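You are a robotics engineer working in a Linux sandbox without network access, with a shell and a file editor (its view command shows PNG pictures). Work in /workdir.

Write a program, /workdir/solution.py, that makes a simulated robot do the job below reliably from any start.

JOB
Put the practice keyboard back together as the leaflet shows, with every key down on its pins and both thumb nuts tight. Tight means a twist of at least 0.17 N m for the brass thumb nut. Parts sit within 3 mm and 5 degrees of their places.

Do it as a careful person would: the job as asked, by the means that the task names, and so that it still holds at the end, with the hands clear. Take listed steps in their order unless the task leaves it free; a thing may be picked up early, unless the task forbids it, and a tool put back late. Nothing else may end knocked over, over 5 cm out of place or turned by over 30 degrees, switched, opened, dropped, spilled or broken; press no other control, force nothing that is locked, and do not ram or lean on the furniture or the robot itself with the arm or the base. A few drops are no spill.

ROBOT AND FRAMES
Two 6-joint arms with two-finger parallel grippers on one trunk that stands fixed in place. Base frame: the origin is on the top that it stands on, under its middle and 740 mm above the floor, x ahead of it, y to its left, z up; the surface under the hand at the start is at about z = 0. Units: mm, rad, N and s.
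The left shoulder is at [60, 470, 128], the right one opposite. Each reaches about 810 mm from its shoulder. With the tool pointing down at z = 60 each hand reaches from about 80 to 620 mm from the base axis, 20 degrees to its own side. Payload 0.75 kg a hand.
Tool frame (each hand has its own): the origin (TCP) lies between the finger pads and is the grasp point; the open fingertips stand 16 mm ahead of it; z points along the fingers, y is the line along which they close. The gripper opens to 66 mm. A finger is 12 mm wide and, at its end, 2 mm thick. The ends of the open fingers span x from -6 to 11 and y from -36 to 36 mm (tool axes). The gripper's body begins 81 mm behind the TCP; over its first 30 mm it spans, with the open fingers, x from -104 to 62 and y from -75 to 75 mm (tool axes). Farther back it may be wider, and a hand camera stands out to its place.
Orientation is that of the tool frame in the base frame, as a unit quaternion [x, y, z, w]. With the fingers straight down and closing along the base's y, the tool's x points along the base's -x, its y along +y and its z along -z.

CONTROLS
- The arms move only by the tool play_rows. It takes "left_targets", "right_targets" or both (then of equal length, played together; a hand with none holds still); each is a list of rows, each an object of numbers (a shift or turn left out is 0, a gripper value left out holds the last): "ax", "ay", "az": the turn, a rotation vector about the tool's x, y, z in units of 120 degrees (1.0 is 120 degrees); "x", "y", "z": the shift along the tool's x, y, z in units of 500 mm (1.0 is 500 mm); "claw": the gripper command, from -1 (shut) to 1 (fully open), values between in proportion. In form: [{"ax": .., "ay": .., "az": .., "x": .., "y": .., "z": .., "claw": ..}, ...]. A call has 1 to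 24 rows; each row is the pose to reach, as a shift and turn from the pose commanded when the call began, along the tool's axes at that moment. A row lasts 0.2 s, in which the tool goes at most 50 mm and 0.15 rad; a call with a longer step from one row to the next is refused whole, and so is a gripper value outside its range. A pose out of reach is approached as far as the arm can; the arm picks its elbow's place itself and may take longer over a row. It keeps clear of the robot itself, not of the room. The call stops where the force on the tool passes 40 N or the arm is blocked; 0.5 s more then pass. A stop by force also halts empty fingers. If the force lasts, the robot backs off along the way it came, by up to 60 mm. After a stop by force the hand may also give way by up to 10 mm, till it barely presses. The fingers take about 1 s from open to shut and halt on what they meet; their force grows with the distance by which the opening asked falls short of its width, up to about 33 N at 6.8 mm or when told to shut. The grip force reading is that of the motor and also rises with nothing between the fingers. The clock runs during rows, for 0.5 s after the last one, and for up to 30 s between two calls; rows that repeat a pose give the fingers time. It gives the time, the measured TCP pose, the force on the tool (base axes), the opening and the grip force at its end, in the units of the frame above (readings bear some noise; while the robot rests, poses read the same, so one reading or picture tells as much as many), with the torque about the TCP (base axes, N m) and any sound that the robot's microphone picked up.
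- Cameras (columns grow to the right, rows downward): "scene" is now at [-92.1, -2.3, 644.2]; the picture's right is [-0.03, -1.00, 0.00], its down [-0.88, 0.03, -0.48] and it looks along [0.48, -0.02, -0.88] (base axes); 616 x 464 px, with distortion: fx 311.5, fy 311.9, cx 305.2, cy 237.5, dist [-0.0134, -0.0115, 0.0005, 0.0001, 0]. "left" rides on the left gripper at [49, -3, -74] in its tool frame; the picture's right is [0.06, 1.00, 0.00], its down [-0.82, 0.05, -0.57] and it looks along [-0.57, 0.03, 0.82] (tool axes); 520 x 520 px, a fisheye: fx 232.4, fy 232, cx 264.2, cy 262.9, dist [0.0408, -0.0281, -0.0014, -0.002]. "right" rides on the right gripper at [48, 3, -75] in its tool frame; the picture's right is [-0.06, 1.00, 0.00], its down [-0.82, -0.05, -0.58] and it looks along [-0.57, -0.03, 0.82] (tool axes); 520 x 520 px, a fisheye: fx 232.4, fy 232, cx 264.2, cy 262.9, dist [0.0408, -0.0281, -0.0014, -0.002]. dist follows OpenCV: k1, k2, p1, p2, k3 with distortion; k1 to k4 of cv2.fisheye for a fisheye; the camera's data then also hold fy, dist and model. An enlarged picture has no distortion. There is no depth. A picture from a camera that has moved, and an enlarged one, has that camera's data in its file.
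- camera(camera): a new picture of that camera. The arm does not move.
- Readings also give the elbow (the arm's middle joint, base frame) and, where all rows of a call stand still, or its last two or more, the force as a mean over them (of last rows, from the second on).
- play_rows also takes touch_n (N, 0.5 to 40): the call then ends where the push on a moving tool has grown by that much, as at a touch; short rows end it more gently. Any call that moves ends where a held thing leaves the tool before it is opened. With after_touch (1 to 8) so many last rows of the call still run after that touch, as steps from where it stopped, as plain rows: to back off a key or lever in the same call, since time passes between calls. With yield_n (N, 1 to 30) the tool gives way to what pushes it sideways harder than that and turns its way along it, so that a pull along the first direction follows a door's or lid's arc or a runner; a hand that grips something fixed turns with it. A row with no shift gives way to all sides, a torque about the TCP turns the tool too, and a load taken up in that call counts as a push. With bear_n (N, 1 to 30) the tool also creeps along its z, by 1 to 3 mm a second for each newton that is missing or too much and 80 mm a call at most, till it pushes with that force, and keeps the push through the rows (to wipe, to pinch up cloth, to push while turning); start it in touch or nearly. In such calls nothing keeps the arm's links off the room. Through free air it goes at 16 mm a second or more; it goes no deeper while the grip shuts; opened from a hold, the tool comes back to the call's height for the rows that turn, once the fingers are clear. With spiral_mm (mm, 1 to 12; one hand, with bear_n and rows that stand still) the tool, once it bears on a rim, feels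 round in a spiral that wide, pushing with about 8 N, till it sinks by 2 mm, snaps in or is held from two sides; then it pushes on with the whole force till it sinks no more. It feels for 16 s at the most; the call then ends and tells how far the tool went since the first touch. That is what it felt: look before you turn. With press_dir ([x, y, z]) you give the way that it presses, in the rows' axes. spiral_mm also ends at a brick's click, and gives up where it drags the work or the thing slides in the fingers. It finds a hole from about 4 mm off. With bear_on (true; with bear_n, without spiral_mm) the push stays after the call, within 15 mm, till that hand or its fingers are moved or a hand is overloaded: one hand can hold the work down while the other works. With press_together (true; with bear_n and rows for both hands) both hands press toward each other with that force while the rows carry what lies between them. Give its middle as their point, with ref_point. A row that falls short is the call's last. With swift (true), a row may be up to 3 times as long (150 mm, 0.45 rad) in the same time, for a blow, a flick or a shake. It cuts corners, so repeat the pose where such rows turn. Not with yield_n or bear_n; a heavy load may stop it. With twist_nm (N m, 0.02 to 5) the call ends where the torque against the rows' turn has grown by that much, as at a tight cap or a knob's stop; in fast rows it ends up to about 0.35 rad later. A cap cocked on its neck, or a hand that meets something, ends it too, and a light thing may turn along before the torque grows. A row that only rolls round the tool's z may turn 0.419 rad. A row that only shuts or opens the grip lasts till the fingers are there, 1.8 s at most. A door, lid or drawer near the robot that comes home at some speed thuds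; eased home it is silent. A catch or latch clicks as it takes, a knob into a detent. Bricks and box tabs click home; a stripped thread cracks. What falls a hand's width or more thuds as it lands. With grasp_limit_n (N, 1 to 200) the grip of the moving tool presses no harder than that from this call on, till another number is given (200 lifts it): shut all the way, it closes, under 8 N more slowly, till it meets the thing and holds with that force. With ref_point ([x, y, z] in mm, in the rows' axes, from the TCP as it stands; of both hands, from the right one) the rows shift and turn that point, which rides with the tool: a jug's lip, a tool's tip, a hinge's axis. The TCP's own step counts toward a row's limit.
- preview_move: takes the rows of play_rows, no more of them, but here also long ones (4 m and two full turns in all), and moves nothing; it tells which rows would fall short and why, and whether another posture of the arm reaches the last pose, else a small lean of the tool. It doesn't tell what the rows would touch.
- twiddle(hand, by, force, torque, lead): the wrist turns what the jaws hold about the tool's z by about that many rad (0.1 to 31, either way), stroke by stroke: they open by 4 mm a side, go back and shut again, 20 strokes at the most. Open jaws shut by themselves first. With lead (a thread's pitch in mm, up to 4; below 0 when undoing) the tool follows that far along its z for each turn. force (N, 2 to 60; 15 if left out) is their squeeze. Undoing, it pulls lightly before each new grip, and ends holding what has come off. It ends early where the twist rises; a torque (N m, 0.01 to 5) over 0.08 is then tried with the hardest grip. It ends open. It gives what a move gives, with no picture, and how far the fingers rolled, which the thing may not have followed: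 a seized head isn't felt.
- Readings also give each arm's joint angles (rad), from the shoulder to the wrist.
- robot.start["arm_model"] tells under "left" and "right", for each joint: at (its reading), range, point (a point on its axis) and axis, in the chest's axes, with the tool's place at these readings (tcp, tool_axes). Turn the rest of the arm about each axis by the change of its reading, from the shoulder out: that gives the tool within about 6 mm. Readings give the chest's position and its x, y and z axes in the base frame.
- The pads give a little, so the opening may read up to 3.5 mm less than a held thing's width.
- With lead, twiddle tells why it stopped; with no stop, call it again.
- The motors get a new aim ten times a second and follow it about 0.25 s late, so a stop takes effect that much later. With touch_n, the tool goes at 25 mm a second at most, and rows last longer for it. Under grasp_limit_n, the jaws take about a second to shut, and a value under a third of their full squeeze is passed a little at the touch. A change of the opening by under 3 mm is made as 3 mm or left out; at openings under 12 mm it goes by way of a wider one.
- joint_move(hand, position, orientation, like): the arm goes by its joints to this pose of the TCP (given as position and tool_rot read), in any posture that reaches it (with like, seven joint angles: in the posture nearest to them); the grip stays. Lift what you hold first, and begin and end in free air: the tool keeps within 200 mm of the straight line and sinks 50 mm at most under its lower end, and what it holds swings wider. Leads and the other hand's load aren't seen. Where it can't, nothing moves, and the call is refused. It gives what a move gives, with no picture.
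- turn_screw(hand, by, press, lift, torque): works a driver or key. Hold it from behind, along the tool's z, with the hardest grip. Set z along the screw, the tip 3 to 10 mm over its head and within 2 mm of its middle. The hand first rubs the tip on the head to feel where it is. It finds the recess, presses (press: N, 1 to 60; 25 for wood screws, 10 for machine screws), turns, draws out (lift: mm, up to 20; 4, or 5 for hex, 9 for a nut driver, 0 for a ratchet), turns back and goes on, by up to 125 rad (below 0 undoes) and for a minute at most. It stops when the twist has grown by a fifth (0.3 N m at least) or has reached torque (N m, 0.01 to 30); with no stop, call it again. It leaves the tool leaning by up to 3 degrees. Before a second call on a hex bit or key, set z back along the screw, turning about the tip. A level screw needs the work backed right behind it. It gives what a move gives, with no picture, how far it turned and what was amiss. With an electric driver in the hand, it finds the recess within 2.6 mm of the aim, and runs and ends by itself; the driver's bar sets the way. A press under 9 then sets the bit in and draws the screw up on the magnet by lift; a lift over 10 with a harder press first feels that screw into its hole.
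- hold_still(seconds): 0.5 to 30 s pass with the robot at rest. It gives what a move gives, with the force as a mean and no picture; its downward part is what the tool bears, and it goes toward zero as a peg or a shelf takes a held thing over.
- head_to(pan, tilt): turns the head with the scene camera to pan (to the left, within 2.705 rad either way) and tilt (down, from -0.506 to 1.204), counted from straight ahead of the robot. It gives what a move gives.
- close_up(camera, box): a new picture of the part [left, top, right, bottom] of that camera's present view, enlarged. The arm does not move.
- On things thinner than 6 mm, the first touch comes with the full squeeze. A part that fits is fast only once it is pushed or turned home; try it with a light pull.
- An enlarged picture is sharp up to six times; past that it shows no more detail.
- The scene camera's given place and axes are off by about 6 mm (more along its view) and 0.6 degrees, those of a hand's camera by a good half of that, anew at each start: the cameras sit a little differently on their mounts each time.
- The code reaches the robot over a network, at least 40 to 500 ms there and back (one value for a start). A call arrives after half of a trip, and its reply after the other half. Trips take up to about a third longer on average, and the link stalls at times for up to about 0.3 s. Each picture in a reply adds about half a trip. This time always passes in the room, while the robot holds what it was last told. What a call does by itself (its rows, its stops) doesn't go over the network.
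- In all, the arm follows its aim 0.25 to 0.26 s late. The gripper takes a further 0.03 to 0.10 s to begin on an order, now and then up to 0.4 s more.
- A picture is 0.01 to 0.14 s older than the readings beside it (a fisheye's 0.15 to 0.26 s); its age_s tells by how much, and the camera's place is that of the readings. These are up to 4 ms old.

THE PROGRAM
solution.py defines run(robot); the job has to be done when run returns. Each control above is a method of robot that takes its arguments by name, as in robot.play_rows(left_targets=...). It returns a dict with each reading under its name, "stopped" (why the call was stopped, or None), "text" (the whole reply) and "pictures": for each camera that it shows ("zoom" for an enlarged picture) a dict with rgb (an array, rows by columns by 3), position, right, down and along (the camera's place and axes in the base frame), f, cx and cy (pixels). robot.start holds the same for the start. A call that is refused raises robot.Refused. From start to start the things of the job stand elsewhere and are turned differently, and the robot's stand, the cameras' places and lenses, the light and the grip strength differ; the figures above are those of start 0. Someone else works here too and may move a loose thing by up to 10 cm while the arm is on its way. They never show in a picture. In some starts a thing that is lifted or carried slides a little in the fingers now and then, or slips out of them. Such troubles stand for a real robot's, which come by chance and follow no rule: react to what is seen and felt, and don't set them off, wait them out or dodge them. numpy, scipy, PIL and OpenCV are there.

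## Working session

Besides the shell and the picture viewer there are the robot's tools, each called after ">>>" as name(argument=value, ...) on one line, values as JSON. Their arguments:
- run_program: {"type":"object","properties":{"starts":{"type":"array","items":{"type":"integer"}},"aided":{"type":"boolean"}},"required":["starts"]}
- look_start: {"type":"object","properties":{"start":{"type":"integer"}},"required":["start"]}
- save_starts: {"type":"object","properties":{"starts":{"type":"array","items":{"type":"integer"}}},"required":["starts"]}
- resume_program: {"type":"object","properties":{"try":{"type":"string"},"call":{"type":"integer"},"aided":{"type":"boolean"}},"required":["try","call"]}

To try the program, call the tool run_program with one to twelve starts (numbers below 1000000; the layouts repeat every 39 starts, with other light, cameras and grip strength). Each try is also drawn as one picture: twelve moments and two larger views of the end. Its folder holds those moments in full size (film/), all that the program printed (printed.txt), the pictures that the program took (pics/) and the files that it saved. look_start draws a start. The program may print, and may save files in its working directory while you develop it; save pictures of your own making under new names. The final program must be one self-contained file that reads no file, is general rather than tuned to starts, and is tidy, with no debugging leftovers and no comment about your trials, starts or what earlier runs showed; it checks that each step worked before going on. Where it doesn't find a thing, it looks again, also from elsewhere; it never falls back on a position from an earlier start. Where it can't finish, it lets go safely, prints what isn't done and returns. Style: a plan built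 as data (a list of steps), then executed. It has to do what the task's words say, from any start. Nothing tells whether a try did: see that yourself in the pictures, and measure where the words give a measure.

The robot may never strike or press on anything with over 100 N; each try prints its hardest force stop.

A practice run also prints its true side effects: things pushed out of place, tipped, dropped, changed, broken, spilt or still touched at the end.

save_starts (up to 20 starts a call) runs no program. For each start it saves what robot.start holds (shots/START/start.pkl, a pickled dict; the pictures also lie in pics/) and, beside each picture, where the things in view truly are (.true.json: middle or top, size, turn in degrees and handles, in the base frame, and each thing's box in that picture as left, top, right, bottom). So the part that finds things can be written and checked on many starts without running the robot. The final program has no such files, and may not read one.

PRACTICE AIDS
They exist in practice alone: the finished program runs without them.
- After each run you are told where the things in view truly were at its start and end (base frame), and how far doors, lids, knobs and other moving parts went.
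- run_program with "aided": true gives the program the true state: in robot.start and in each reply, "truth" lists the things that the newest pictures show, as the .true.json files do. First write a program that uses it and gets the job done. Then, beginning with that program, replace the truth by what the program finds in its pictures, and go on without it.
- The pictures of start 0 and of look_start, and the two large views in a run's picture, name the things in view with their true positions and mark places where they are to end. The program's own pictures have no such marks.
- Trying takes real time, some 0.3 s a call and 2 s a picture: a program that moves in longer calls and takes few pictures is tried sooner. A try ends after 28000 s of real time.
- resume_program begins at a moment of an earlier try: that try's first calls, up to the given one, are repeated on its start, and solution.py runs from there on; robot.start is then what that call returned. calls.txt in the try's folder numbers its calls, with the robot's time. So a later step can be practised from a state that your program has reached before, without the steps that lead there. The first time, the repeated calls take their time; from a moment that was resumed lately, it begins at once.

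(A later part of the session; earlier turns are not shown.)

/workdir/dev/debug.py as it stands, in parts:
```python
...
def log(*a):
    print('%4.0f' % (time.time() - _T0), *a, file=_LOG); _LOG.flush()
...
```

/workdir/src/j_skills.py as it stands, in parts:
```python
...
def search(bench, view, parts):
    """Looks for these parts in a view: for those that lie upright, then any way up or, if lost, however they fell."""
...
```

>>> run_program(starts=[124,126,128,131,135,141,149,153], aided=true)

```text
start 124: the program ran to its end; ended at 1999 s after 1112 calls; force stops 0; side effects: none; picture: runs/032_start124/film.png
truly, at the start (base frame, mm): red-dot piano key middle [431.0, 242.0, 22.0], turned 180.0 degrees; orange-dot piano key middle [485.0, -282.0, 22.0], turned 0.0 degrees; yellow-dot piano key middle [327.0, -282.0, 22.0], turned 0.0 degrees; green-dot piano key middle [480.0, 242.0, 22.0], turned 180.0 degrees; teal-dot piano key middle [336.0, 242.0, 22.0], turned 180.0 degrees; blue-dot piano key middle [379.0, -282.0, 22.0], turned 0.0 degrees; purple-dot piano key middle [392.0, 242.0, 22.0], turned 180.0 degrees; pink-dot piano key middle [433.0, -282.0, 22.0], turned 0.0 degrees; black piano key middle [290.0, 217.0, 24.0], turned 180.0 degrees; black piano key middle [247.0, 217.0, 24.0], turned 180.0 degrees; black piano key middle [204.0, 217.0, 24.0], turned 180.0 degrees; black piano key middle [282.0, -257.0, 24.0], turned 0.0 degrees; black piano key middle [237.0, -257.0, 24.0], turned 0.0 degrees; cheek block middle [500.0, 440.0, 11.0], turned -102.0 degrees; cheek block middle [445.0, -432.0, 25.0], turned 101.0 degrees; front slat middle [185.0, -20.0, 21.0], turned -90.0 degrees
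truly, at the end (base frame, mm): red-dot piano key middle [386.0, 62.0, 54.0], turned -90.0 degrees; orange-dot piano key middle [387.0, 39.0, 54.0], turned -90.0 degrees; yellow-dot piano key middle [387.0, 15.0, 54.0], turned -90.0 degrees; green-dot piano key middle [387.0, -8.0, 54.0], turned -90.0 degrees; teal-dot piano key middle [387.0, -32.0, 54.0], turned -90.0 degrees; blue-dot piano key middle [386.0, -56.0, 54.0], turned -90.0 degrees; purple-dot piano key middle [387.0, -79.0, 54.0], turned -90.0 degrees; pink-dot piano key middle [386.0, -102.0, 54.0], turned -90.0 degrees; black piano key middle [410.0, -70.0, 56.0], turned -90.0 degrees; black piano key middle [411.0, 53.0, 56.0], turned -90.0 degrees; black piano key middle [411.0, 24.0, 56.0], turned -90.0 degrees; black piano key middle [412.0, -44.0, 56.0], turned -90.0 degrees; black piano key middle [410.0, -17.0, 56.0], turned -90.0 degrees; cheek block middle [337.0, -127.0, 45.0], turned -90.0 degrees; cheek block middle [337.0, 86.0, 45.0], turned 90.0 degrees; front slat middle [268.0, -19.0, 41.0], turned 90.0 degrees
seating the right cheek: the cheek didn't find its guides
The keyboard is together and both thumb nuts are tight.

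start 126: the program ran to its end; ended at 1870 s after 1106 calls; force stops 0; side effects: none; picture: runs/032_start126/film.png
truly, at the start (base frame, mm): red-dot piano key middle [431.0, 242.0, 22.0], turned 180.0 degrees; orange-dot piano key middle [478.0, -269.0, 22.0], turned 180.0 degrees; yellow-dot piano key middle [327.0, -282.0, 22.0], turned 0.0 degrees; green-dot piano key middle [480.0, 242.0, 22.0], turned 180.0 degrees; teal-dot piano key middle [336.0, 242.0, 22.0], turned 180.0 degrees; blue-dot piano key middle [379.0, -282.0, 22.0], turned 0.0 degrees; purple-dot piano key middle [392.0, 242.0, 22.0], turned 180.0 degrees; pink-dot piano key middle [433.0, -282.0, 22.0], turned 0.0 degrees; black piano key middle [290.0, 217.0, 24.0], turned 180.0 degrees; black piano key middle [247.0, 217.0, 24.0], turned 180.0 degrees; black piano key middle [138.0, 190.0, 21.0], turned 140.0 degrees; black piano key middle [282.0, -257.0, 24.0], turned 0.0 degrees; black piano key middle [237.0, -257.0, 24.0], turned 0.0 degrees; cheek block middle [425.0, 388.0, 25.0], turned -90.0 degrees; cheek block middle [425.0, -428.0, 25.0], turned -90.0 degrees; front slat middle [171.0, -241.0, 21.0], turned 100.0 degrees
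truly, at the end (base frame, mm): red-dot piano key middle [385.0, 62.0, 54.0], turned -90.0 degrees; orange-dot piano key middle [385.0, 39.0, 54.0], turned -90.0 degrees; yellow-dot piano key middle [384.0, 15.0, 54.0], turned -90.0 degrees; green-dot piano key middle [385.0, -8.0, 54.0], turned -90.0 degrees; teal-dot piano key middle [385.0, -31.0, 54.0], turned -90.0 degrees; blue-dot piano key middle [385.0, -55.0, 54.0], turned -90.0 degrees; purple-dot piano key middle [385.0, -78.0, 54.0], turned -90.0 degrees; pink-dot piano key middle [384.0, -102.0, 54.0], turned -90.0 degrees; black piano key middle [410.0, 25.0, 56.0], turned -90.0 degrees; black piano key middle [409.0, 54.0, 56.0], turned -90.0 degrees; black piano key middle [409.0, -71.0, 56.0], turned -90.0 degrees; black piano key middle [410.0, -43.0, 56.0], turned -90.0 degrees; black piano key middle [409.0, -17.0, 56.0], turned -90.0 degrees; cheek block middle [335.0, 88.0, 45.0], turned -90.0 degrees; cheek block middle [334.0, -126.0, 45.0], turned 90.0 degrees; front slat middle [263.0, -20.0, 49.0], turned -88.0 degrees
seating the left cheek: the cheek didn't find its guides
seating the left cheek: the cheek is not made out in the hand
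seating the front slat: the front slat didn't find its guides
The keyboard is together and both thumb nuts are tight.

start 128: the program ran to its end; ended at 2159 s after 1197 calls; force stops 0; side effects: none; picture: runs/032_start128/film.png
truly, at the start (base frame, mm): red-dot piano key middle [431.0, 292.0, 22.0], turned 180.0 degrees; orange-dot piano key middle [485.0, -232.0, 22.0], turned 0.0 degrees; yellow-dot piano key middle [327.0, -232.0, 22.0], turned 0.0 degrees; green-dot piano key middle [480.0, 292.0, 22.0], turned 180.0 degrees; teal-dot piano key middle [336.0, 292.0, 22.0], turned 180.0 degrees; blue-dot piano key middle [379.0, -232.0, 22.0], turned 0.0 degrees; purple-dot piano key middle [392.0, 292.0, 22.0], turned 180.0 degrees; pink-dot piano key middle [433.0, -232.0, 22.0], turned 0.0 degrees; black piano key middle [290.0, 267.0, 24.0], turned 180.0 degrees; black piano key middle [247.0, 267.0, 24.0], turned 180.0 degrees; black piano key middle [28.0, 227.0, 16.0], turned -170.0 degrees; black piano key middle [282.0, -207.0, 24.0], turned 0.0 degrees; black piano key middle [237.0, -207.0, 24.0], turned 0.0 degrees; cheek block middle [420.0, 477.0, 24.0], turned 169.0 degrees; cheek block middle [425.0, -378.0, 25.0], turned -90.0 degrees; front slat middle [185.0, 30.0, 21.0], turned -90.0 degrees
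truly, at the end (base frame, mm): red-dot piano key middle [384.0, 112.0, 54.0], turned -90.0 degrees; orange-dot piano key middle [385.0, 89.0, 54.0], turned -89.0 degrees; yellow-dot piano key middle [386.0, 65.0, 54.0], turned -90.0 degrees; green-dot piano key middle [386.0, 42.0, 54.0], turned -90.0 degrees; teal-dot piano key middle [386.0, 18.0, 54.0], turned -90.0 degrees; blue-dot piano key middle [384.0, -6.0, 54.0], turned -90.0 degrees; purple-dot piano key middle [385.0, -30.0, 54.0], turned -90.0 degrees; pink-dot piano key middle [384.0, -52.0, 54.0], turned -90.0 degrees; black piano key middle [409.0, 32.0, 56.0], turned -90.0 degrees; black piano key middle [409.0, 102.0, 56.0], turned -90.0 degrees; black piano key middle [409.0, 74.0, 56.0], turned -90.0 degrees; black piano key middle [411.0, 6.0, 56.0], turned -90.0 degrees; black piano key middle [409.0, -21.0, 56.0], turned -90.0 degrees; cheek block middle [334.0, 137.0, 45.0], turned 90.0 degrees; cheek block middle [336.0, -78.0, 45.0], turned -90.0 degrees; front slat middle [266.0, 30.0, 41.0], turned 90.0 degrees
seating the left cheek: the cheek didn't find its guides
seating the front slat: the front slat didn't find its guides
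seating the front slat: the front slat didn't find its guides
seating the red rail: the red rail didn't find its guides
seating the right thumb nut: the right arm was stopped: stopped in row 9 (right hand): the held thing left the tool; the commanded pose is now the measured one
The keyboard is together and both thumb nuts are tight.

start 131: the program ran to its end; ended at 2215 s after 1171 calls; force stops 0; side effects: none; picture: runs/032_start131/film.png
truly, at the start (base frame, mm): red-dot piano key middle [431.0, 242.0, 22.0], turned 180.0 degrees; orange-dot piano key middle [485.0, -282.0, 22.0], turned 0.0 degrees; yellow-dot piano key middle [327.0, -282.0, 22.0], turned 0.0 degrees; green-dot piano key middle [480.0, 242.0, 22.0], turned 180.0 degrees; teal-dot piano key middle [336.0, 242.0, 22.0], turned 180.0 degrees; blue-dot piano key middle [379.0, -282.0, 22.0], turned 0.0 degrees; purple-dot piano key middle [392.0, 242.0, 22.0], turned 180.0 degrees; pink-dot piano key middle [433.0, -282.0, 22.0], turned 0.0 degrees; black piano key middle [290.0, 217.0, 24.0], turned 180.0 degrees; black piano key middle [247.0, 217.0, 24.0], turned 180.0 degrees; black piano key middle [125.0, 193.0, 21.0], turned 71.0 degrees; black piano key middle [282.0, -257.0, 24.0], turned 0.0 degrees; black piano key middle [237.0, -257.0, 24.0], turned 0.0 degrees; cheek block middle [494.0, 448.0, 11.0], turned 65.0 degrees; cheek block middle [471.0, -436.0, 25.0], turned -80.0 degrees; front slat middle [135.0, -229.0, 18.0], turned 118.0 degrees
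truly, at the end (base frame, mm): red-dot piano key middle [385.0, 61.0, 54.0], turned -91.0 degrees; orange-dot piano key middle [384.0, 38.0, 54.0], turned -90.0 degrees; yellow-dot piano key middle [384.0, 14.0, 54.0], turned -91.0 degrees; green-dot piano key middle [385.0, -10.0, 54.0], turned -91.0 degrees; teal-dot piano key middle [384.0, -33.0, 54.0], turned -91.0 degrees; blue-dot piano key middle [383.0, -56.0, 54.0], turned -90.0 degrees; purple-dot piano key middle [383.0, -80.0, 54.0], turned -91.0 degrees; pink-dot piano key middle [382.0, -104.0, 54.0], turned -91.0 degrees; black piano key middle [410.0, 24.0, 56.0], turned -91.0 degrees; black piano key middle [409.0, 52.0, 56.0], turned -91.0 degrees; black piano key middle [408.0, -72.0, 56.0], turned -91.0 degrees; black piano key middle [408.0, -18.0, 56.0], turned -91.0 degrees; black piano key middle [409.0, -45.0, 56.0], turned -91.0 degrees; cheek block middle [333.0, -127.0, 45.0], turned 89.0 degrees; cheek block middle [335.0, 87.0, 45.0], turned -91.0 degrees; front slat middle [265.0, -20.0, 41.0], turned 89.0 degrees
seating the front slat: the front slat didn't find its guides
The keyboard is together and both thumb nuts are tight.

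start 135: the program ran to its end; ended at 2200 s after 1011 calls; force stops 0; side effects: none; picture: runs/032_start135/film.png
truly, at the start (base frame, mm): red-dot piano key middle [431.0, 242.0, 22.0], turned 180.0 degrees; orange-dot piano key middle [485.0, -282.0, 22.0], turned 0.0 degrees; yellow-dot piano key middle [327.0, -282.0, 22.0], turned 0.0 degrees; green-dot piano key middle [480.0, 242.0, 22.0], turned 180.0 degrees; teal-dot piano key middle [336.0, 242.0, 22.0], turned 180.0 degrees; blue-dot piano key middle [379.0, -282.0, 22.0], turned 0.0 degrees; purple-dot piano key middle [392.0, 242.0, 22.0], turned 180.0 degrees; pink-dot piano key middle [433.0, -282.0, 22.0], turned 0.0 degrees; black piano key middle [290.0, 217.0, 24.0], turned 180.0 degrees; black piano key middle [247.0, 217.0, 24.0], turned 180.0 degrees; black piano key middle [63.0, 144.0, 16.0], turned 147.0 degrees; black piano key middle [282.0, -257.0, 24.0], turned 0.0 degrees; black piano key middle [237.0, -257.0, 24.0], turned 0.0 degrees; cheek block middle [425.0, 388.0, 25.0], turned -90.0 degrees; cheek block middle [425.0, -428.0, 25.0], turned -90.0 degrees; front slat middle [185.0, -20.0, 21.0], turned -90.0 degrees
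truly, at the end (base frame, mm): red-dot piano key middle [385.0, 62.0, 54.0], turned -90.0 degrees; orange-dot piano key middle [385.0, 38.0, 54.0], turned -90.0 degrees; yellow-dot piano key middle [386.0, 14.0, 54.0], turned -90.0 degrees; green-dot piano key middle [386.0, -9.0, 54.0], turned -90.0 degrees; teal-dot piano key middle [386.0, -33.0, 54.0], turned -90.0 degrees; blue-dot piano key middle [385.0, -56.0, 54.0], turned -90.0 degrees; purple-dot piano key middle [385.0, -79.0, 54.0], turned -90.0 degrees; pink-dot piano key middle [385.0, -103.0, 54.0], turned -90.0 degrees; black piano key middle [411.0, 24.0, 56.0], turned -90.0 degrees; black piano key middle [410.0, 52.0, 56.0], turned -90.0 degrees; black piano key middle [408.0, -71.0, 56.0], turned -90.0 degrees; black piano key middle [410.0, -44.0, 56.0], turned -90.0 degrees; black piano key middle [410.0, -17.0, 56.0], turned -90.0 degrees; cheek block middle [335.0, 87.0, 45.0], turned 90.0 degrees; cheek block middle [335.0, -128.0, 45.0], turned 90.0 degrees; front slat middle [267.0, -20.0, 41.0], turned -90.0 degrees
seating the front slat: the front slat didn't find its guides
The keyboard is together and both thumb nuts are tight.

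start 141: the program ran to its end; ended at 1992 s after 1155 calls; force stops 0; side effects: none; picture: runs/032_start141/film.png
truly, at the start (base frame, mm): red-dot piano key middle [431.0, 242.0, 22.0], turned 180.0 degrees; orange-dot piano key middle [485.0, -282.0, 22.0], turned 0.0 degrees; yellow-dot piano key middle [327.0, -282.0, 22.0], turned 0.0 degrees; green-dot piano key middle [480.0, 242.0, 22.0], turned 180.0 degrees; teal-dot piano key middle [336.0, 242.0, 22.0], turned 180.0 degrees; blue-dot piano key middle [379.0, -282.0, 22.0], turned 0.0 degrees; purple-dot piano key middle [392.0, 242.0, 22.0], turned 180.0 degrees; pink-dot piano key middle [433.0, -282.0, 22.0], turned 0.0 degrees; black piano key middle [290.0, 217.0, 24.0], turned 180.0 degrees; black piano key middle [247.0, 217.0, 24.0], turned 180.0 degrees; black piano key middle [142.0, 243.0, 22.0], turned 127.0 degrees; black piano key middle [282.0, -257.0, 24.0], turned 0.0 degrees; black piano key middle [237.0, -257.0, 24.0], turned 0.0 degrees; cheek block middle [463.0, 444.0, 11.0], turned 89.0 degrees; cheek block middle [497.0, -426.0, 25.0], turned 99.0 degrees; front slat middle [185.0, -20.0, 21.0], turned -90.0 degrees
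truly, at the end (base frame, mm): red-dot piano key middle [385.0, 62.0, 54.0], turned -89.0 degrees; orange-dot piano key middle [385.0, 38.0, 54.0], turned -90.0 degrees; yellow-dot piano key middle [385.0, 15.0, 54.0], turned -90.0 degrees; green-dot piano key middle [386.0, -8.0, 54.0], turned -90.0 degrees; teal-dot piano key middle [386.0, -32.0, 54.0], turned -90.0 degrees; blue-dot piano key middle [385.0, -55.0, 54.0], turned -90.0 degrees; purple-dot piano key middle [386.0, -79.0, 54.0], turned -90.0 degrees; pink-dot piano key middle [385.0, -103.0, 54.0], turned -90.0 degrees; black piano key middle [411.0, 24.0, 56.0], turned -90.0 degrees; black piano key middle [409.0, 53.0, 56.0], turned -90.0 degrees; black piano key middle [410.0, -71.0, 56.0], turned -91.0 degrees; black piano key middle [410.0, -17.0, 56.0], turned -90.0 degrees; black piano key middle [410.0, -44.0, 56.0], turned -90.0 degrees; cheek block middle [336.0, -128.0, 45.0], turned 90.0 degrees; cheek block middle [336.0, 87.0, 45.0], turned 90.0 degrees; front slat middle [267.0, -20.0, 41.0], turned -90.0 degrees
seating the front slat: the front slat didn't find its guides
seating the front slat: the front slat didn't find its guides
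The keyboard is together and both thumb nuts are tight.

start 149: the program ran to its end; ended at 1928 s after 1038 calls; force stops 0; side effects: none; picture: runs/032_start149/film.png
truly, at the start (base frame, mm): red-dot piano key middle [431.0, 192.0, 22.0], turned 180.0 degrees; orange-dot piano key middle [485.0, -332.0, 22.0], turned 0.0 degrees; yellow-dot piano key middle [327.0, -332.0, 22.0], turned 0.0 degrees; green-dot piano key middle [480.0, 192.0, 22.0], turned 180.0 degrees; teal-dot piano key middle [336.0, 192.0, 22.0], turned 180.0 degrees; blue-dot piano key middle [379.0, -332.0, 22.0], turned 0.0 degrees; purple-dot piano key middle [392.0, 192.0, 22.0], turned 180.0 degrees; pink-dot piano key middle [433.0, -332.0, 22.0], turned 0.0 degrees; black piano key middle [290.0, 167.0, 24.0], turned 180.0 degrees; black piano key middle [247.0, 167.0, 24.0], turned 180.0 degrees; black piano key middle [175.0, 163.0, 24.0], turned -157.0 degrees; black piano key middle [282.0, -307.0, 24.0], turned 0.0 degrees; black piano key middle [237.0, -307.0, 24.0], turned 0.0 degrees; cheek block middle [425.0, 338.0, 25.0], turned -90.0 degrees; cheek block middle [425.0, -478.0, 25.0], turned -90.0 degrees; front slat middle [70.0, -167.0, 13.0], turned -135.0 degrees
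truly, at the end (base frame, mm): red-dot piano key middle [384.0, 12.0, 54.0], turned -89.0 degrees; orange-dot piano key middle [386.0, -12.0, 54.0], turned -89.0 degrees; yellow-dot piano key middle [386.0, -35.0, 54.0], turned -90.0 degrees; green-dot piano key middle [386.0, -58.0, 54.0], turned -90.0 degrees; teal-dot piano key middle [386.0, -82.0, 54.0], turned -90.0 degrees; blue-dot piano key middle [385.0, -105.0, 54.0], turned -90.0 degrees; purple-dot piano key middle [385.0, -129.0, 54.0], turned -90.0 degrees; pink-dot piano key middle [384.0, -152.0, 54.0], turned -90.0 degrees; black piano key middle [410.0, -120.0, 56.0], turned -90.0 degrees; black piano key middle [410.0, -67.0, 56.0], turned -90.0 degrees; black piano key middle [410.0, -94.0, 56.0], turned -90.0 degrees; black piano key middle [410.0, -26.0, 56.0], turned -89.0 degrees; black piano key middle [411.0, 3.0, 56.0], turned -90.0 degrees; cheek block middle [335.0, 37.0, 45.0], turned 90.0 degrees; cheek block middle [335.0, -178.0, 45.0], turned -90.0 degrees; front slat middle [267.0, -72.0, 41.0], turned 90.0 degrees
seating the right thumb nut: a pose is out of the reach of the right arm
The keyboard is together and both thumb nuts are tight.

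start 153: the program ran to its end; ended at 2263 s after 1090 calls; force stops 0; side effects: none; picture: runs/032_start153/film.png
truly, at the start (base frame, mm): red-dot piano key middle [431.0, 342.0, 22.0], turned 180.0 degrees; orange-dot piano key middle [485.0, -182.0, 22.0], turned 0.0 degrees; yellow-dot piano key middle [327.0, -182.0, 22.0], turned 0.0 degrees; green-dot piano key middle [480.0, 342.0, 22.0], turned 180.0 degrees; teal-dot piano key middle [336.0, 342.0, 22.0], turned 180.0 degrees; blue-dot piano key middle [379.0, -182.0, 22.0], turned 0.0 degrees; purple-dot piano key middle [392.0, 342.0, 22.0], turned 180.0 degrees; pink-dot piano key middle [433.0, -182.0, 22.0], turned 0.0 degrees; black piano key middle [290.0, 317.0, 24.0], turned 180.0 degrees; black piano key middle [247.0, 317.0, 24.0], turned 180.0 degrees; black piano key middle [35.0, 251.0, 16.0], turned 24.0 degrees; black piano key middle [282.0, -157.0, 24.0], turned 0.0 degrees; black piano key middle [237.0, -157.0, 24.0], turned 0.0 degrees; cheek block middle [440.0, 525.0, 24.0], turned -33.0 degrees; cheek block middle [527.0, -340.0, 24.0], turned 64.0 degrees; front slat middle [185.0, 80.0, 21.0], turned -90.0 degrees
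truly, at the end (base frame, mm): red-dot piano key middle [386.0, 163.0, 54.0], turned -89.0 degrees; orange-dot piano key middle [386.0, 138.0, 54.0], turned -90.0 degrees; yellow-dot piano key middle [386.0, 116.0, 54.0], turned -90.0 degrees; green-dot piano key middle [387.0, 92.0, 54.0], turned -90.0 degrees; teal-dot piano key middle [386.0, 69.0, 54.0], turned -90.0 degrees; blue-dot piano key middle [385.0, 45.0, 54.0], turned -90.0 degrees; purple-dot piano key middle [385.0, 21.0, 54.0], turned -90.0 degrees; pink-dot piano key middle [385.0, -2.0, 54.0], turned -90.0 degrees; black piano key middle [410.0, 83.0, 56.0], turned -90.0 degrees; black piano key middle [410.0, 125.0, 56.0], turned -90.0 degrees; black piano key middle [411.0, 153.0, 56.0], turned -90.0 degrees; black piano key middle [411.0, 29.0, 56.0], turned -90.0 degrees; black piano key middle [410.0, 57.0, 56.0], turned -90.0 degrees; cheek block middle [336.0, 187.0, 45.0], turned 90.0 degrees; cheek block middle [335.0, -27.0, 45.0], turned -90.0 degrees; front slat middle [267.0, 81.0, 41.0], turned 90.0 degrees
seating the red rail: the red rail didn't find its guides
The keyboard is together and both thumb nuts are tight.
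```

```bash
cd /workdir; cat > sl <<'E'
#!/bin/bash
# sl run pattern: compact seating log of steps matching the pattern
python - "$@" <<'P'
import sys,re
run,pat=sys.argv[1:3]
on=False;out=''
for l in open(f'/workdir/runs/{run}/log.txt'):
    w=l.split()
    if len(w)<2: continue
    if w[1]=='==': on=bool(re.search(pat,l))
    if not on: continue
    t=re.sub(r'\s+',' ',l.strip()).replace('[ ','[').replace(' ]',']')
    r=lambda s:re.sub(r'(\.\d)\d+',r'\1',s)
    if w[1]=='==': out+='\n'+t+'\n  '
    elif w[1]=='TROUBLE': out+='\n  '+t[:130]
    elif w[1] in('seen','SEATED'): out+='\n  '+w[0]+' '+r(t[len(w[0])+1:])+' '
    elif w[1]=='at': 
        v=[float(x) for x in t[t.index('[')+1:-1].split()]
        out+=' h'+'/'.join('%.0f'%x for x in v[2::3])
    elif w[1]=='route': out+=t[t.index('route'):].replace('array','')+' '
    elif w[1].startswith('[k'): out+=w[1]
    elif w[1] in('STOP','ASTRAY'): out+=' '+t[:90]
print(out)
P
E
chmod +x sl; ./sl 032_start126 "cheek|slat"
```

```text
1452 == seating the left cheek t 1015.2 call 566
  route left cheek 3.2 [('left', ([0., 0., 26.]), ([0., 0., -1.]), 0)] [k142][k143][k144]route left cheek 2.2 [('left', ([-1., -0., 26.]), ([-0., 0., -1.]), 0)] [k145][k146][k147][k148][k149][k150][k151][k152][k153][k154][k155][k156][k157][k158][k159][k160][k161][k162]
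  1483 seen [4.5 -6.7 62.3 4.5 -6.9 63.0]  h46/46 h41/41[k163][k164]
  1490 seen [0.1 1.0 42.0 0.1 1.7 41.]  h31/31 h31/31 h39/39 h35/35 h32/32 h31/31 h30/30 h30/30[k165][k166]
  1514 seen [-0.1 -2.2 30.3 -0.1 -2.4 29.9]  h30/30 h30/30 h30/30 h30/30 h30/30[k167][k168]
  1540 seen [-0.2 -2.4 30.5 -0.2 -2.2 29.9]  h30/30 h30/30 h30/30 h30/30 h30/30[k169][k170]
  1567 seen [-0.2 -2.4 30.1 -0.2 -2.1 29.9]  h30/30 h29/30 h30/30 h30/30 h30/30[k171][k172]
  1593 seen [-0.7 -2.5 30.5 -0.7 -2.1 30.]  h30/31 h30/31 h43/43
  1606 TROUBLE seating the left cheek Trouble("the cheek didn't find its guides")[k173][k174][k175][k176][k177][k178][k179]
1623 == seating the left cheek t 1103.3 call 633
  route left cheek 1.8 [('left', ([-1., 1., 25.]), ([0.1, 0.2, -1.]), 0)] [k180][k181][k182][k183][k184][k185][k186][k187][k188][k189][k190][k191][k192][k193][k194][k195][k196][k197][k198][k199][k200][k201][k202][k203][k204][k205][k206][k207][k208][k209][k210][k211][k212][k213][k214][k215][k216][k217][k218][k219][k220][k221][k222][k223]
  1636 TROUBLE seating the left cheek Trouble('the cheek is not made out in the hand')[k224][k225][k226][k227][k228][k229]
1678 == seating the left cheek t 1158.7 call 659
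  route left cheek 3.0 [('left', ([0., 0., 26.]), ([0., 0., -1.]), 0)] [k230][k231][k232]route left cheek 2.5 [('left', ([0., -0., 25.]), ([-0., -0., -1.]), 0)] [k233][k234]
  1718 seen [1.3 -2.9 64.4 1.3 -3.5 64.2]  h47/47 h40/40[k235][k236]
  1724 seen [0.5 0.5 40.1 0.5 0.3 40.4]  h32/32 h30/30 h38/38 h36/36 h31/31 h31/31 h24/24[k237][k238]
  1737 seen [-0.8 -0.3 23.8 -0.8 -0.3 24.1]  h15/15 h10/10[k239][k240]
  1749 seen [-1.1 -0.5 10.5 -1.1 -0.5 10.1] [k241][k242]
  1755 SEATED left cheek 0.8 [-0.1 0.2 0.0 -0.1 0.2 0.0] 
1755 == seating the right cheek t 1219.2 call 698
  route right cheek 3.3 [('right', ([0., 0., 26.]), ([0., 0., -1.]), 0)] [k243][k244][k245]route right cheek 2.5 [('right', ([-0., 0., 25.]), ([0., 0., -1.]), 0)] [k246][k247]
  1785 seen [3.2 1.8 65.2 3.2 1.2 64.7]  h46/46 h41/41[k248][k249]
  1791 seen [-0.6 3.5 41.0 -0.6 3.3 41.3]  h33/33 h30/30 h39/39 h36/36 h33/34 h31/32 h27/28 h22/22[k250][k251]
  1810 seen [-0.9 1.6 22.3 -0.9 1.7 21.6]  h13/13 h10/10[k252][k253]
  1823 seen [0.1 1.4 10.1 0.1 1.5 10.3] [k254][k255]
  1834 SEATED right cheek 0.8 [0.1 0.4 0.3 0.1 0.5 0.2] 
1834 == seating the front slat t 1279.7 call 739
  route front slat 5.9 [('right', ([0., 0., 20.]), ([0., 0., -1.]), 0)] [k256][k257][k258]route front slat 3.9 [('right', ([0., -0., 21.]), ([-0., -0., -1.]), 0)] [k259][k260]
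  1861 seen [1.6 0.9 67.6 1.5 0.9 65.8]  h47/48 h40/39[k261][k262]
  1867 seen [-3.1 0.7 40.5 -2.8 0.7 39.3]  h36/36 h28/28 h21/22 h18/18 h15/15 h14/14[k263][k264]
  1883 seen [-1.2 0.2 12.1 -1.7 0.2 16.4]  h42/41
  1888 TROUBLE seating the front slat Trouble("the front slat didn't find its guides")[k265][k266][k267][k268][k269][k270][k271][k272]
1908 == seating the front slat t 1335.7 call 780
  route front slat 3.8 [('right', ([-10., 0., 22.]), ([-0.1, 0. , -1.]), 0)] [k273][k274][k275][k276][k277][k278]
  1915 seen [1.0 15.7 61.0 0.1 15.1 77.1]  h47/48 h40/41[k279][k280]
  1922 seen [0.0 1.1 37.8 -1.2 1.1 40.0]  h36/36 h28/28 h21/21 h19/19 h13/12[k281][k282][k283][k284][k285][k286][k287][k288][k289][k290][k291][k292][k293][k294][k295][k296]
  1934 seen [1.9 -1.7 12.4 12.9 -3.0 -7.3]  h3/3[k297][k298]
  1948 seen [0.2 -1.0 5.3 3.4 -1.1 1.9] [k299][k300]
  1956 SEATED front slat 0.4 [-4.6 0.0 1.2 -4.1 0.0 0.3] [k301][k302]
  1964 SEATED front slat 0.5 [-0.4 -0.2 1.8 0.7 -0.2 1.8] 
```

```bash
cd /workdir && cat dev/crop.py; cat show.py; python dev/crop.py 2 "032_start126:263:SLAT" "032_start126:264:SLAT" "032_start126:301:SLAT" "032_start126:302:SLAT"
```

```text
exec(open('/workdir/dev/lib.py').read())
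# crop.py cols run:n:shape[:scale] ... : the neighbourhood of a body, outlined
ims=[]
for a in sys.argv[2:]:
    run,n,sh,*sc=a.split(':');v,W=kept(run,int(n));i=[k for k,w in enumerate(W) if w[0] is eval(sh)][0]
    px=v.project(apply(W[i][1],W[i][0].corners));m=25 if v.model else 70;lo=np.maximum(px.min(0)-m,0);hi=np.minimum(px.max(0)+m,v.size)
    s=float(sc[0]) if sc else min(3,600/(hi-lo).max())
    ims.append(overlay(v,W,[i],s,1.4,(255,0,255),box=np.r_[lo,hi]))
sheet(ims,int(sys.argv[1]))
exec(open('/workdir/dev/lib.py').read())
# show.py run cols scale n1 n2 ... [box=l,t,r,b] [raw]
args=[a for a in sys.argv[4:] if a.isdigit()];box=next((eval(a[4:]) for a in sys.argv if a.startswith('box=')),None);ims=[]
for n in map(int,args):
    v,W=kept(sys.argv[1],n);W=W+[g for g in v.grippers if g[0].owner is not None];v.grippers=[g for g in v.grippers if g[0].owner is None]
    ims.append(overlay(v,W,[] if 'raw' in sys.argv else None,float(sys.argv[3]),1.2,box=box))
sheet(ims,int(sys.argv[2]))
```

View /workdir/pics/tmp.png

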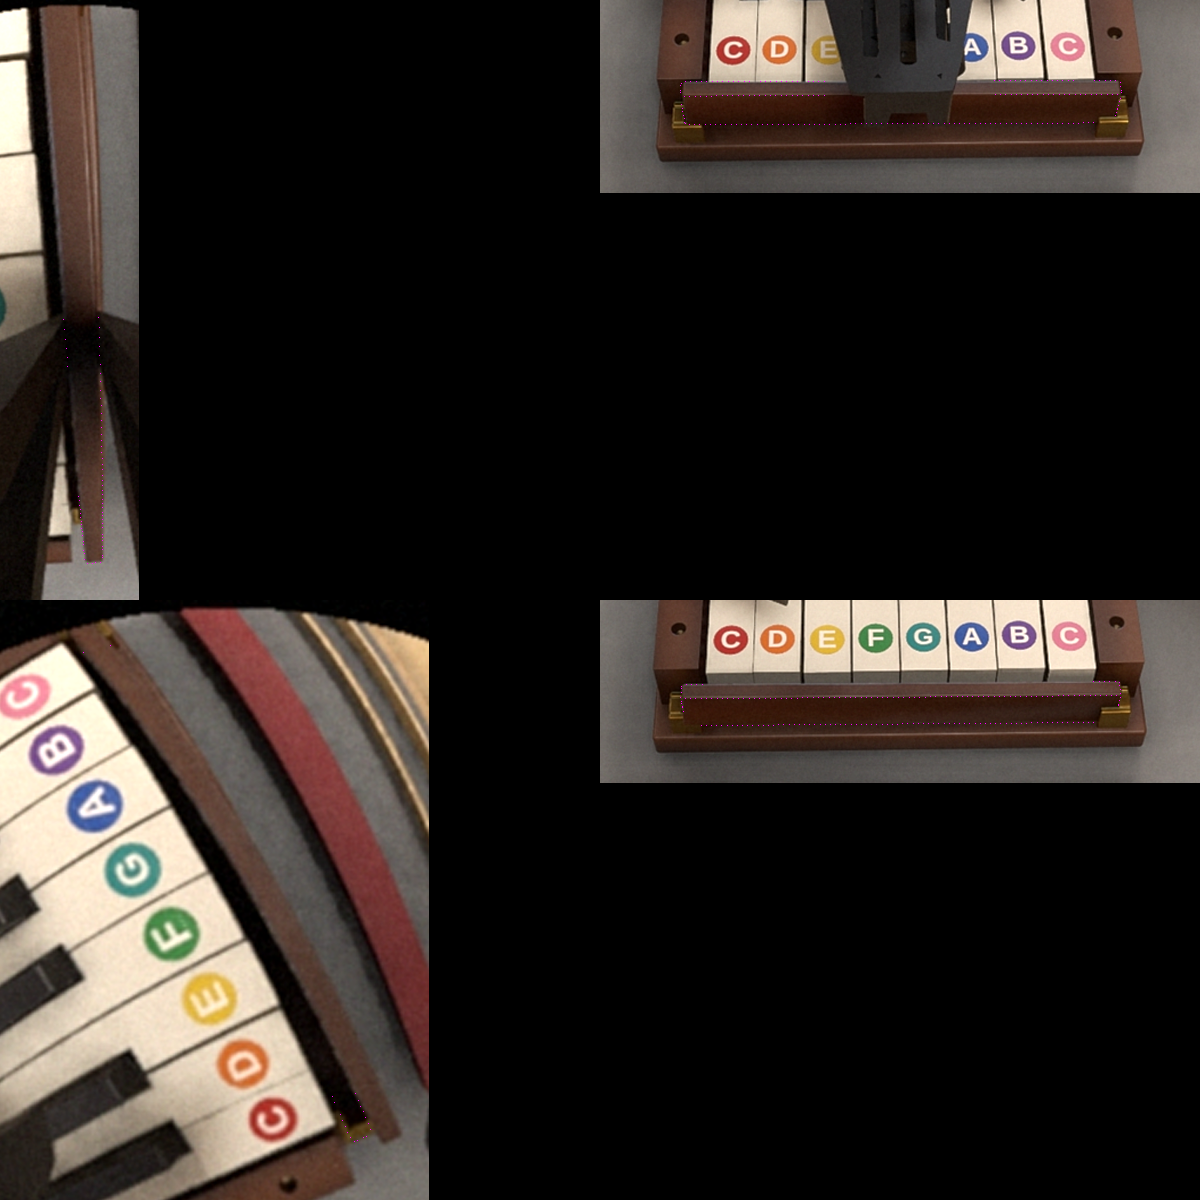

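```bash
cd /workdir && for r in 124 128 131 135 141 149 153; do echo "#### $r"; ./sl 032_start$r "slat" | sed 's/\(\[k[0-9]*\]\)\(\[k[0-9]*\]\)\(\[k[0-9]*\]\)\+/\1\2../g; s/route front slat//g'; done
```

```text
#### 124

1900 == seating the front slat t 1395.8 call 764
   5.6 [('left', ([0., 0., 20.]), ([0., 0., -1.]), 0)] [k214][k215].. 4.2 [('left', ([-0., 0., 20.]), ([-0., -0., -1.]), 0)] [k217][k218]
  1937 seen [-2.6 -3.0 69.8 -0.9 -3.2 61.5]  h47/46 h36/38[k219][k220]
  1942 seen [-0.0 1.7 36.2 -0.6 1.7 37.9]  h36/35 h29/29 h21/21 h17/17 h27/26 h26/24 h17/18 h17/18 h27/27 h23/23 h17/19 h17/18 h11/11[k221][k222]
  1967 seen [0.8 0.9 9.4 1.3 0.9 11.0] [k223][k224]
  1973 seen [1.1 0.6 10.2 2.1 0.6 10.9] [k225][k226]
  1982 SEATED front slat 0.9 [0.6 0.1 0.5 1.0 0.1 0.3] 
#### 128

1862 == seating the front slat t 1251.0 call 705
   5.7 [('left', ([0., 0., 20.]), ([0., 0., -1.]), 0)] [k210][k211] 5.7 [('left', ([0., -0., 6.]), ([0., -0., 1.]), 0)] [k212][k213].. 4.0 [('left', ([0., 0., 6.]), ([0., -0., 1.]), 0)] [k215][k216]
  2083 seen [6.1 -5.3 67.8 5.1 -5.5 60.8]  h47/46 h41/41[k217][k218]
  2089 seen [2.0 2.1 39.6 0.9 2.1 40.0]  h35/35 h28/29 h21/21 h19/19 h13/12[k219][k220]
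  2102 seen [-1.4 -0.6 14.3 -0.8 -0.7 10.3]  h43/42
  2108 TROUBLE seating the front slat Trouble("the front slat didn't find its guides")[k221][k222]..
2129 == seating the front slat t 1371.3 call 758
   2.9 [('left', ([-16., -0., 2.]), ([-0., 0., 1.]), 0)] [k237][k238]
  2138 seen [0.4 -1.8 76.7 -0.9 -2.4 60.6]  h48/47 h40/40[k239][k240]..
  2147 seen [-0.4 7.2 40.9 0.9 7.1 37.7]  h33/33 h27/28 h18/18 h19/18 h27/27 h24/25 h23/22 h18/19 h27/28 h23/23 h18/19 h19/18 h13/12[k245][k246]
  2174 seen [-1.3 -2.8 14.9 -1.9 -3. 6.0]  h45/45
  2181 TROUBLE seating the front slat Trouble("the front slat didn't find its guides")[k247][k248]..
2219 == seating the front slat t 1452.8 call 802
   5.1 [('left', ([0., -0., 6.]), ([0., -0., 1.]), 0)] [k251][k252] 7.8 [('left', ([0., -0., 6.]), ([0., -0., 1.]), 0)] [k253][k254].. 3.8 [('left', ([-0., 0., 5.]), ([-0., -0., 1.]), 0)] [k256][k257]
  2372 seen [-2. -7.5 66.2 0.3 -7.5 67.5]  h45/45 h40/40[k258][k259]
  2378 seen [0.8 0.4 39.0 -0.0 0.4 39.2]  h35/36 h28/29 h21/21 h18/18 h14/13 h8/10[k260][k261]
  2394 seen [-2.1 0.7 6.1 -1.9 0.7 9.4] [k262][k263]
  2400 seen [-2.2 0.6 5.3 -2.4 0.5 9.2] [k264][k265]
  2409 SEATED front slat 0.8 [0.7 -0.0 0.2 1.2 -0.0 0.4] 
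#### 131

1901 == seating the front slat t 1277.9 call 713
   6.3 [('right', ([0., 0., 20.]), ([0., 0., -1.]), 0)] [k185][k186].. 2.7 [('right', ([1., 1., 25.]), ([-0.1, -0. , -1.]), 0)] [k189][k190]
  1957 seen [1.9 1.2 73.8 4.1 1.1 67.0]  h50/50 h41/41[k191][k192]
  1963 seen [1.0 0.9 40.1 0.4 0.9 41.0]  h33/33 h29/28 h21/20 h18/17 h25/24 h23/23 h19/19 h19/19 h14/14 h12/13[k193][k194]
  1985 seen [-3.1 -0.9 14.5 -1.7 -1.0 9.0]  h44/43
  1992 TROUBLE seating the front slat Trouble("the front slat didn't find its guides")[k195][k196]..
2034 == seating the front slat t 1380.3 call 768
   5.1 [('right', ([0., 0., 20.]), ([0., 0., -1.]), 0)] [k221][k222] 5.2 [('right', ([0., 0., 20.]), ([0., 0., -1.]), 0)] [k223][k224] 5.1 [('right', ([0., -0., 6.]), ([0., -0., 1.]), 0)] [k225][k226] 5.1 [('right', ([0., 0., 20.]), ([0., 0., -1.]), 0)] [k227][k228] 5.1 [('right', ([0., 0., 20.]), ([0., 0., -1.]), 0)] [k229][k230] 5.1 [('right', ([0., -0., 6.]), ([0., -0., 1.]), 0)] [k231][k232] 5.1 [('right', ([0., 0., 20.]), ([0., 0., -1.]), 0)] [k233][k234].. 2.9 [('right', ([1., 0., 25.]), ([-0.1, -0. , -1.]), 0)] [k237][k238]
  2565 seen [1.3 1.5 73.1 1.6 1.4 66.3]  h44/43 h40/39[k239][k240]
  2570 seen [-0.2 -0.4 39.6 0.1 -0.4 37.9]  h33/33 h31/33 h22/22 h18/18 h25/24 h24/24 h21/21 h19/19 h12/12[k241][k242]
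  2587 seen [0.2 -0.3 12.9 1.5 -0.3 11.0] [k243][k244]
  2593 seen [0.5 -0.3 13.0 2.3 -0.3 10.2] [k245][k246]
  2604 SEATED front slat 0.8 [0.6 -0.1 0.5 1.3 -0.1 -0.0] 
#### 135

1817 == seating the front slat t 1410.3 call 635
   5.2 [('left', ([0., 0., 20.]), ([0., 0., -1.]), 0)] [k167][k168].. 3.9 [('left', ([-0., -0., 21.]), ([0., -0., -1.]), 0)] [k170][k171]
  1854 seen [3.2 -1.0 65.0 1.5 -1.0 62.9]  h48/48 h38/40[k172][k173]
  1862 seen [-1.1 1.5 38.9 0.1 1.5 38.2]  h34/33 h27/28 h22/22 h21/21 h12/12[k174][k175]
  1878 seen [-0.5 -0.6 14.4 -0.7 -0.7 6.9]  h43/43
  1885 TROUBLE seating the front slat Trouble("the front slat didn't find its guides")[k176][k177]..
1937 == seating the front slat t 1526.8 call 687
   5.1 [('left', ([0., 0., 20.]), ([0., 0., -1.]), 0)] [k202][k203].. 4.0 [('left', ([-0., -0., 20.]), ([-0., 0., -1.]), 0)] [k205][k206]
  1973 seen [4.9 -3.3 69.3 5.5 -3.4 65.3]  h48/46 h39/39[k207][k208]
  1980 seen [-1.2 0.5 39.3 -0.3 0.4 38.8]  h34/34 h30/30 h19/20 h17/17 h26/27 h25/24 h19/19 h18/18 h12/12[k209][k210]..
  2002 seen [-4.7 0.2 13.5 -2.9 0.2 11.1] [k213][k214]
  2011 seen [-5.0 0.4 14. -3.1 0.4 11.5] [k215][k216]
  2026 SEATED front slat 0.8 [1.1 0.1 0.3 1.1 0.1 0.3] 
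#### 141

1660 == seating the front slat t 1195.5 call 680
   5.6 [('left', ([0., 0., 20.]), ([0., 0., -1.]), 0)] [k169][k170].. 21.4 [('left', ([0., -0., 20.]), ([0., -0., -1.]), 0), ('right', ([-50., -2., 13.]), ([0., -1., -0.]), 0), ('left', ([0., 0., 20.]), ([0., 0., -1.]), 0)] [k172][k173].. 12.1 [('right', ([-50., -3., 13.]), ([-0., -1., 0.]), 0), ('left', ([0., 0., 20.]), ([0., 0., -1.]), 0)] [k175][k176].. 4.0 [('left', ([-0., -0., 20.]), ([-0., 0., -1.]), 0)] [k178][k179]
  1758 seen [2.9 -1.9 70.9 4.0 -2.0 63.5]  h49/48 h42/40[k180][k181]
  1763 seen [0.9 -1.7 42.9 -0.0 -1.7 41.6]  h35/34 h30/29 h21/21 h20/20 h26/27 h23/23 h22/21 h19/19 h13/13[k182][k183]
  1779 seen [-0.7 -0.7 16.4 -2.3 -0.8 10.3]  h49/47
  1784 TROUBLE seating the front slat Trouble("the front slat didn't find its guides")[k184][k185]..
1803 == seating the front slat t 1334.4 call 761
   3.0 [('left', ([9., -0., 24.]), ([0.1, -0. , -1.]), 0)] [k194][k195]
  1810 seen [0.2 0.0 60.6 1.6 -0.0 66.0]  h47/47 h40/40[k196][k197]..
  1816 seen [-0.0 8.9 41.2 -0.2 8.9 41.5]  h36/35 h27/28 h22/22 h19/19 h13/12[k204][k205]
  1828 seen [-2.3 -2.9 17.8 -3.3 -3.0 10.9]  h46/45
  1833 TROUBLE seating the front slat Trouble("the front slat didn't find its guides")[k206][k207]..
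1868 == seating the front slat t 1395.2 call 796
   5.1 [('left', ([0., 0., 20.]), ([0., 0., -1.]), 0)] [k210][k211].. 4.0 [('left', ([0., -0., 21.]), ([-0., 0., -1.]), 0)] [k213][k214]
  1909 seen [3.7 -1.7 70.9 4.8 -1.8 66.0]  h47/48 h43/42[k215][k216]
  1914 seen [0.1 -2.5 43.8 -0.1 -2.5 43.2]  h35/34 h29/29 h20/21 h19/19 h26/27 h24/24 h22/21 h17/17 h26/27 h24/24 h19/20 h17/16 h25/26 h23/23 h19/19 h19/19 h13/12[k217][k218]..
  1940 seen [-3.7 0.1 14.7 -4.0 0.1 14.1]  h5/7[k221][k222]
  1950 seen [-5.0 1.1 5.0 -4.8 1.0 6.9] [k223][k224]
  1955 seen [-5.1 0.9 4.9 -5.2 0.8 7.0] [k225][k226]
  1967 SEATED front slat 0.8 [0.7 0.0 0.9 0.9 0.0 0.7] 
#### 149

1750 == seating the front slat t 1269.5 call 668
   5.3 [('right', ([0., 0., 20.]), ([0., 0., -1.]), 0)] [k169][k170].. 4.2 [('right', ([-0., 0., 20.]), ([-0., -0., -1.]), 0)] [k172][k173]
  1780 seen [2.7 2.9 64.4 1.1 2.9 67.6]  h47/48 h40/39[k174][k175]
  1786 seen [0.6 0.4 38.9 0.6 0.4 38.3]  h35/35 h29/30 h20/19 h18/17 h13/12[k176][k177]
  1798 seen [0.8 -0.7 12.5 0.4 -0.7 12.9] [k178][k179]
  1804 seen [0.9 -0.6 11.8 0.1 -0.6 12.9] [k180][k181]
  1812 SEATED front slat 0.9 [0.7 -0.2 0.9 0.6 -0.2 0.0] 
#### 153

1884 == seating the front slat t 1443.9 call 669
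   5.6 [('left', ([0., 0., 20.]), ([0., 0., -1.]), 0)] [k173][k174].. 21.4 [('left', ([-0., 1., 19.]), ([-0., -0., -1.]), 0), ('right', ([-50., -2., 13.]), ([0., -1., -0.]), 0), ('left', ([0., 0., 20.]), ([0., 0., -1.]), 0)] [k176][k177] 2.5 [('left', ([-0., 4., 19.]), ([-0., -0., -1.]), 0)] [k178][k179]
  1959 seen [0.6 -2.6 61.0 -1.5 -2.6 62.1]  h45/46 h42/42[k180][k181]
  1966 seen [-1.7 -0.8 46.1 0.0 -0.9 41.3]  h37/36 h30/28 h19/20 h19/19 h13/12[k182][k183]
  1981 seen [-0.7 -0.3 11.4 -2.0 -0.3 14.3]  h9/9[k184][k185]
  1994 seen [-1.0 0.9 9.2 -1.2 0.9 7.8] [k186][k187]
  2001 seen [-1.1 1.0 9. -1.4 1.0 7.9] [k188][k189]
  2011 SEATED front slat 0.8 [0.5 -0.0 1.2 0.3 -0.0 0.6] 
```

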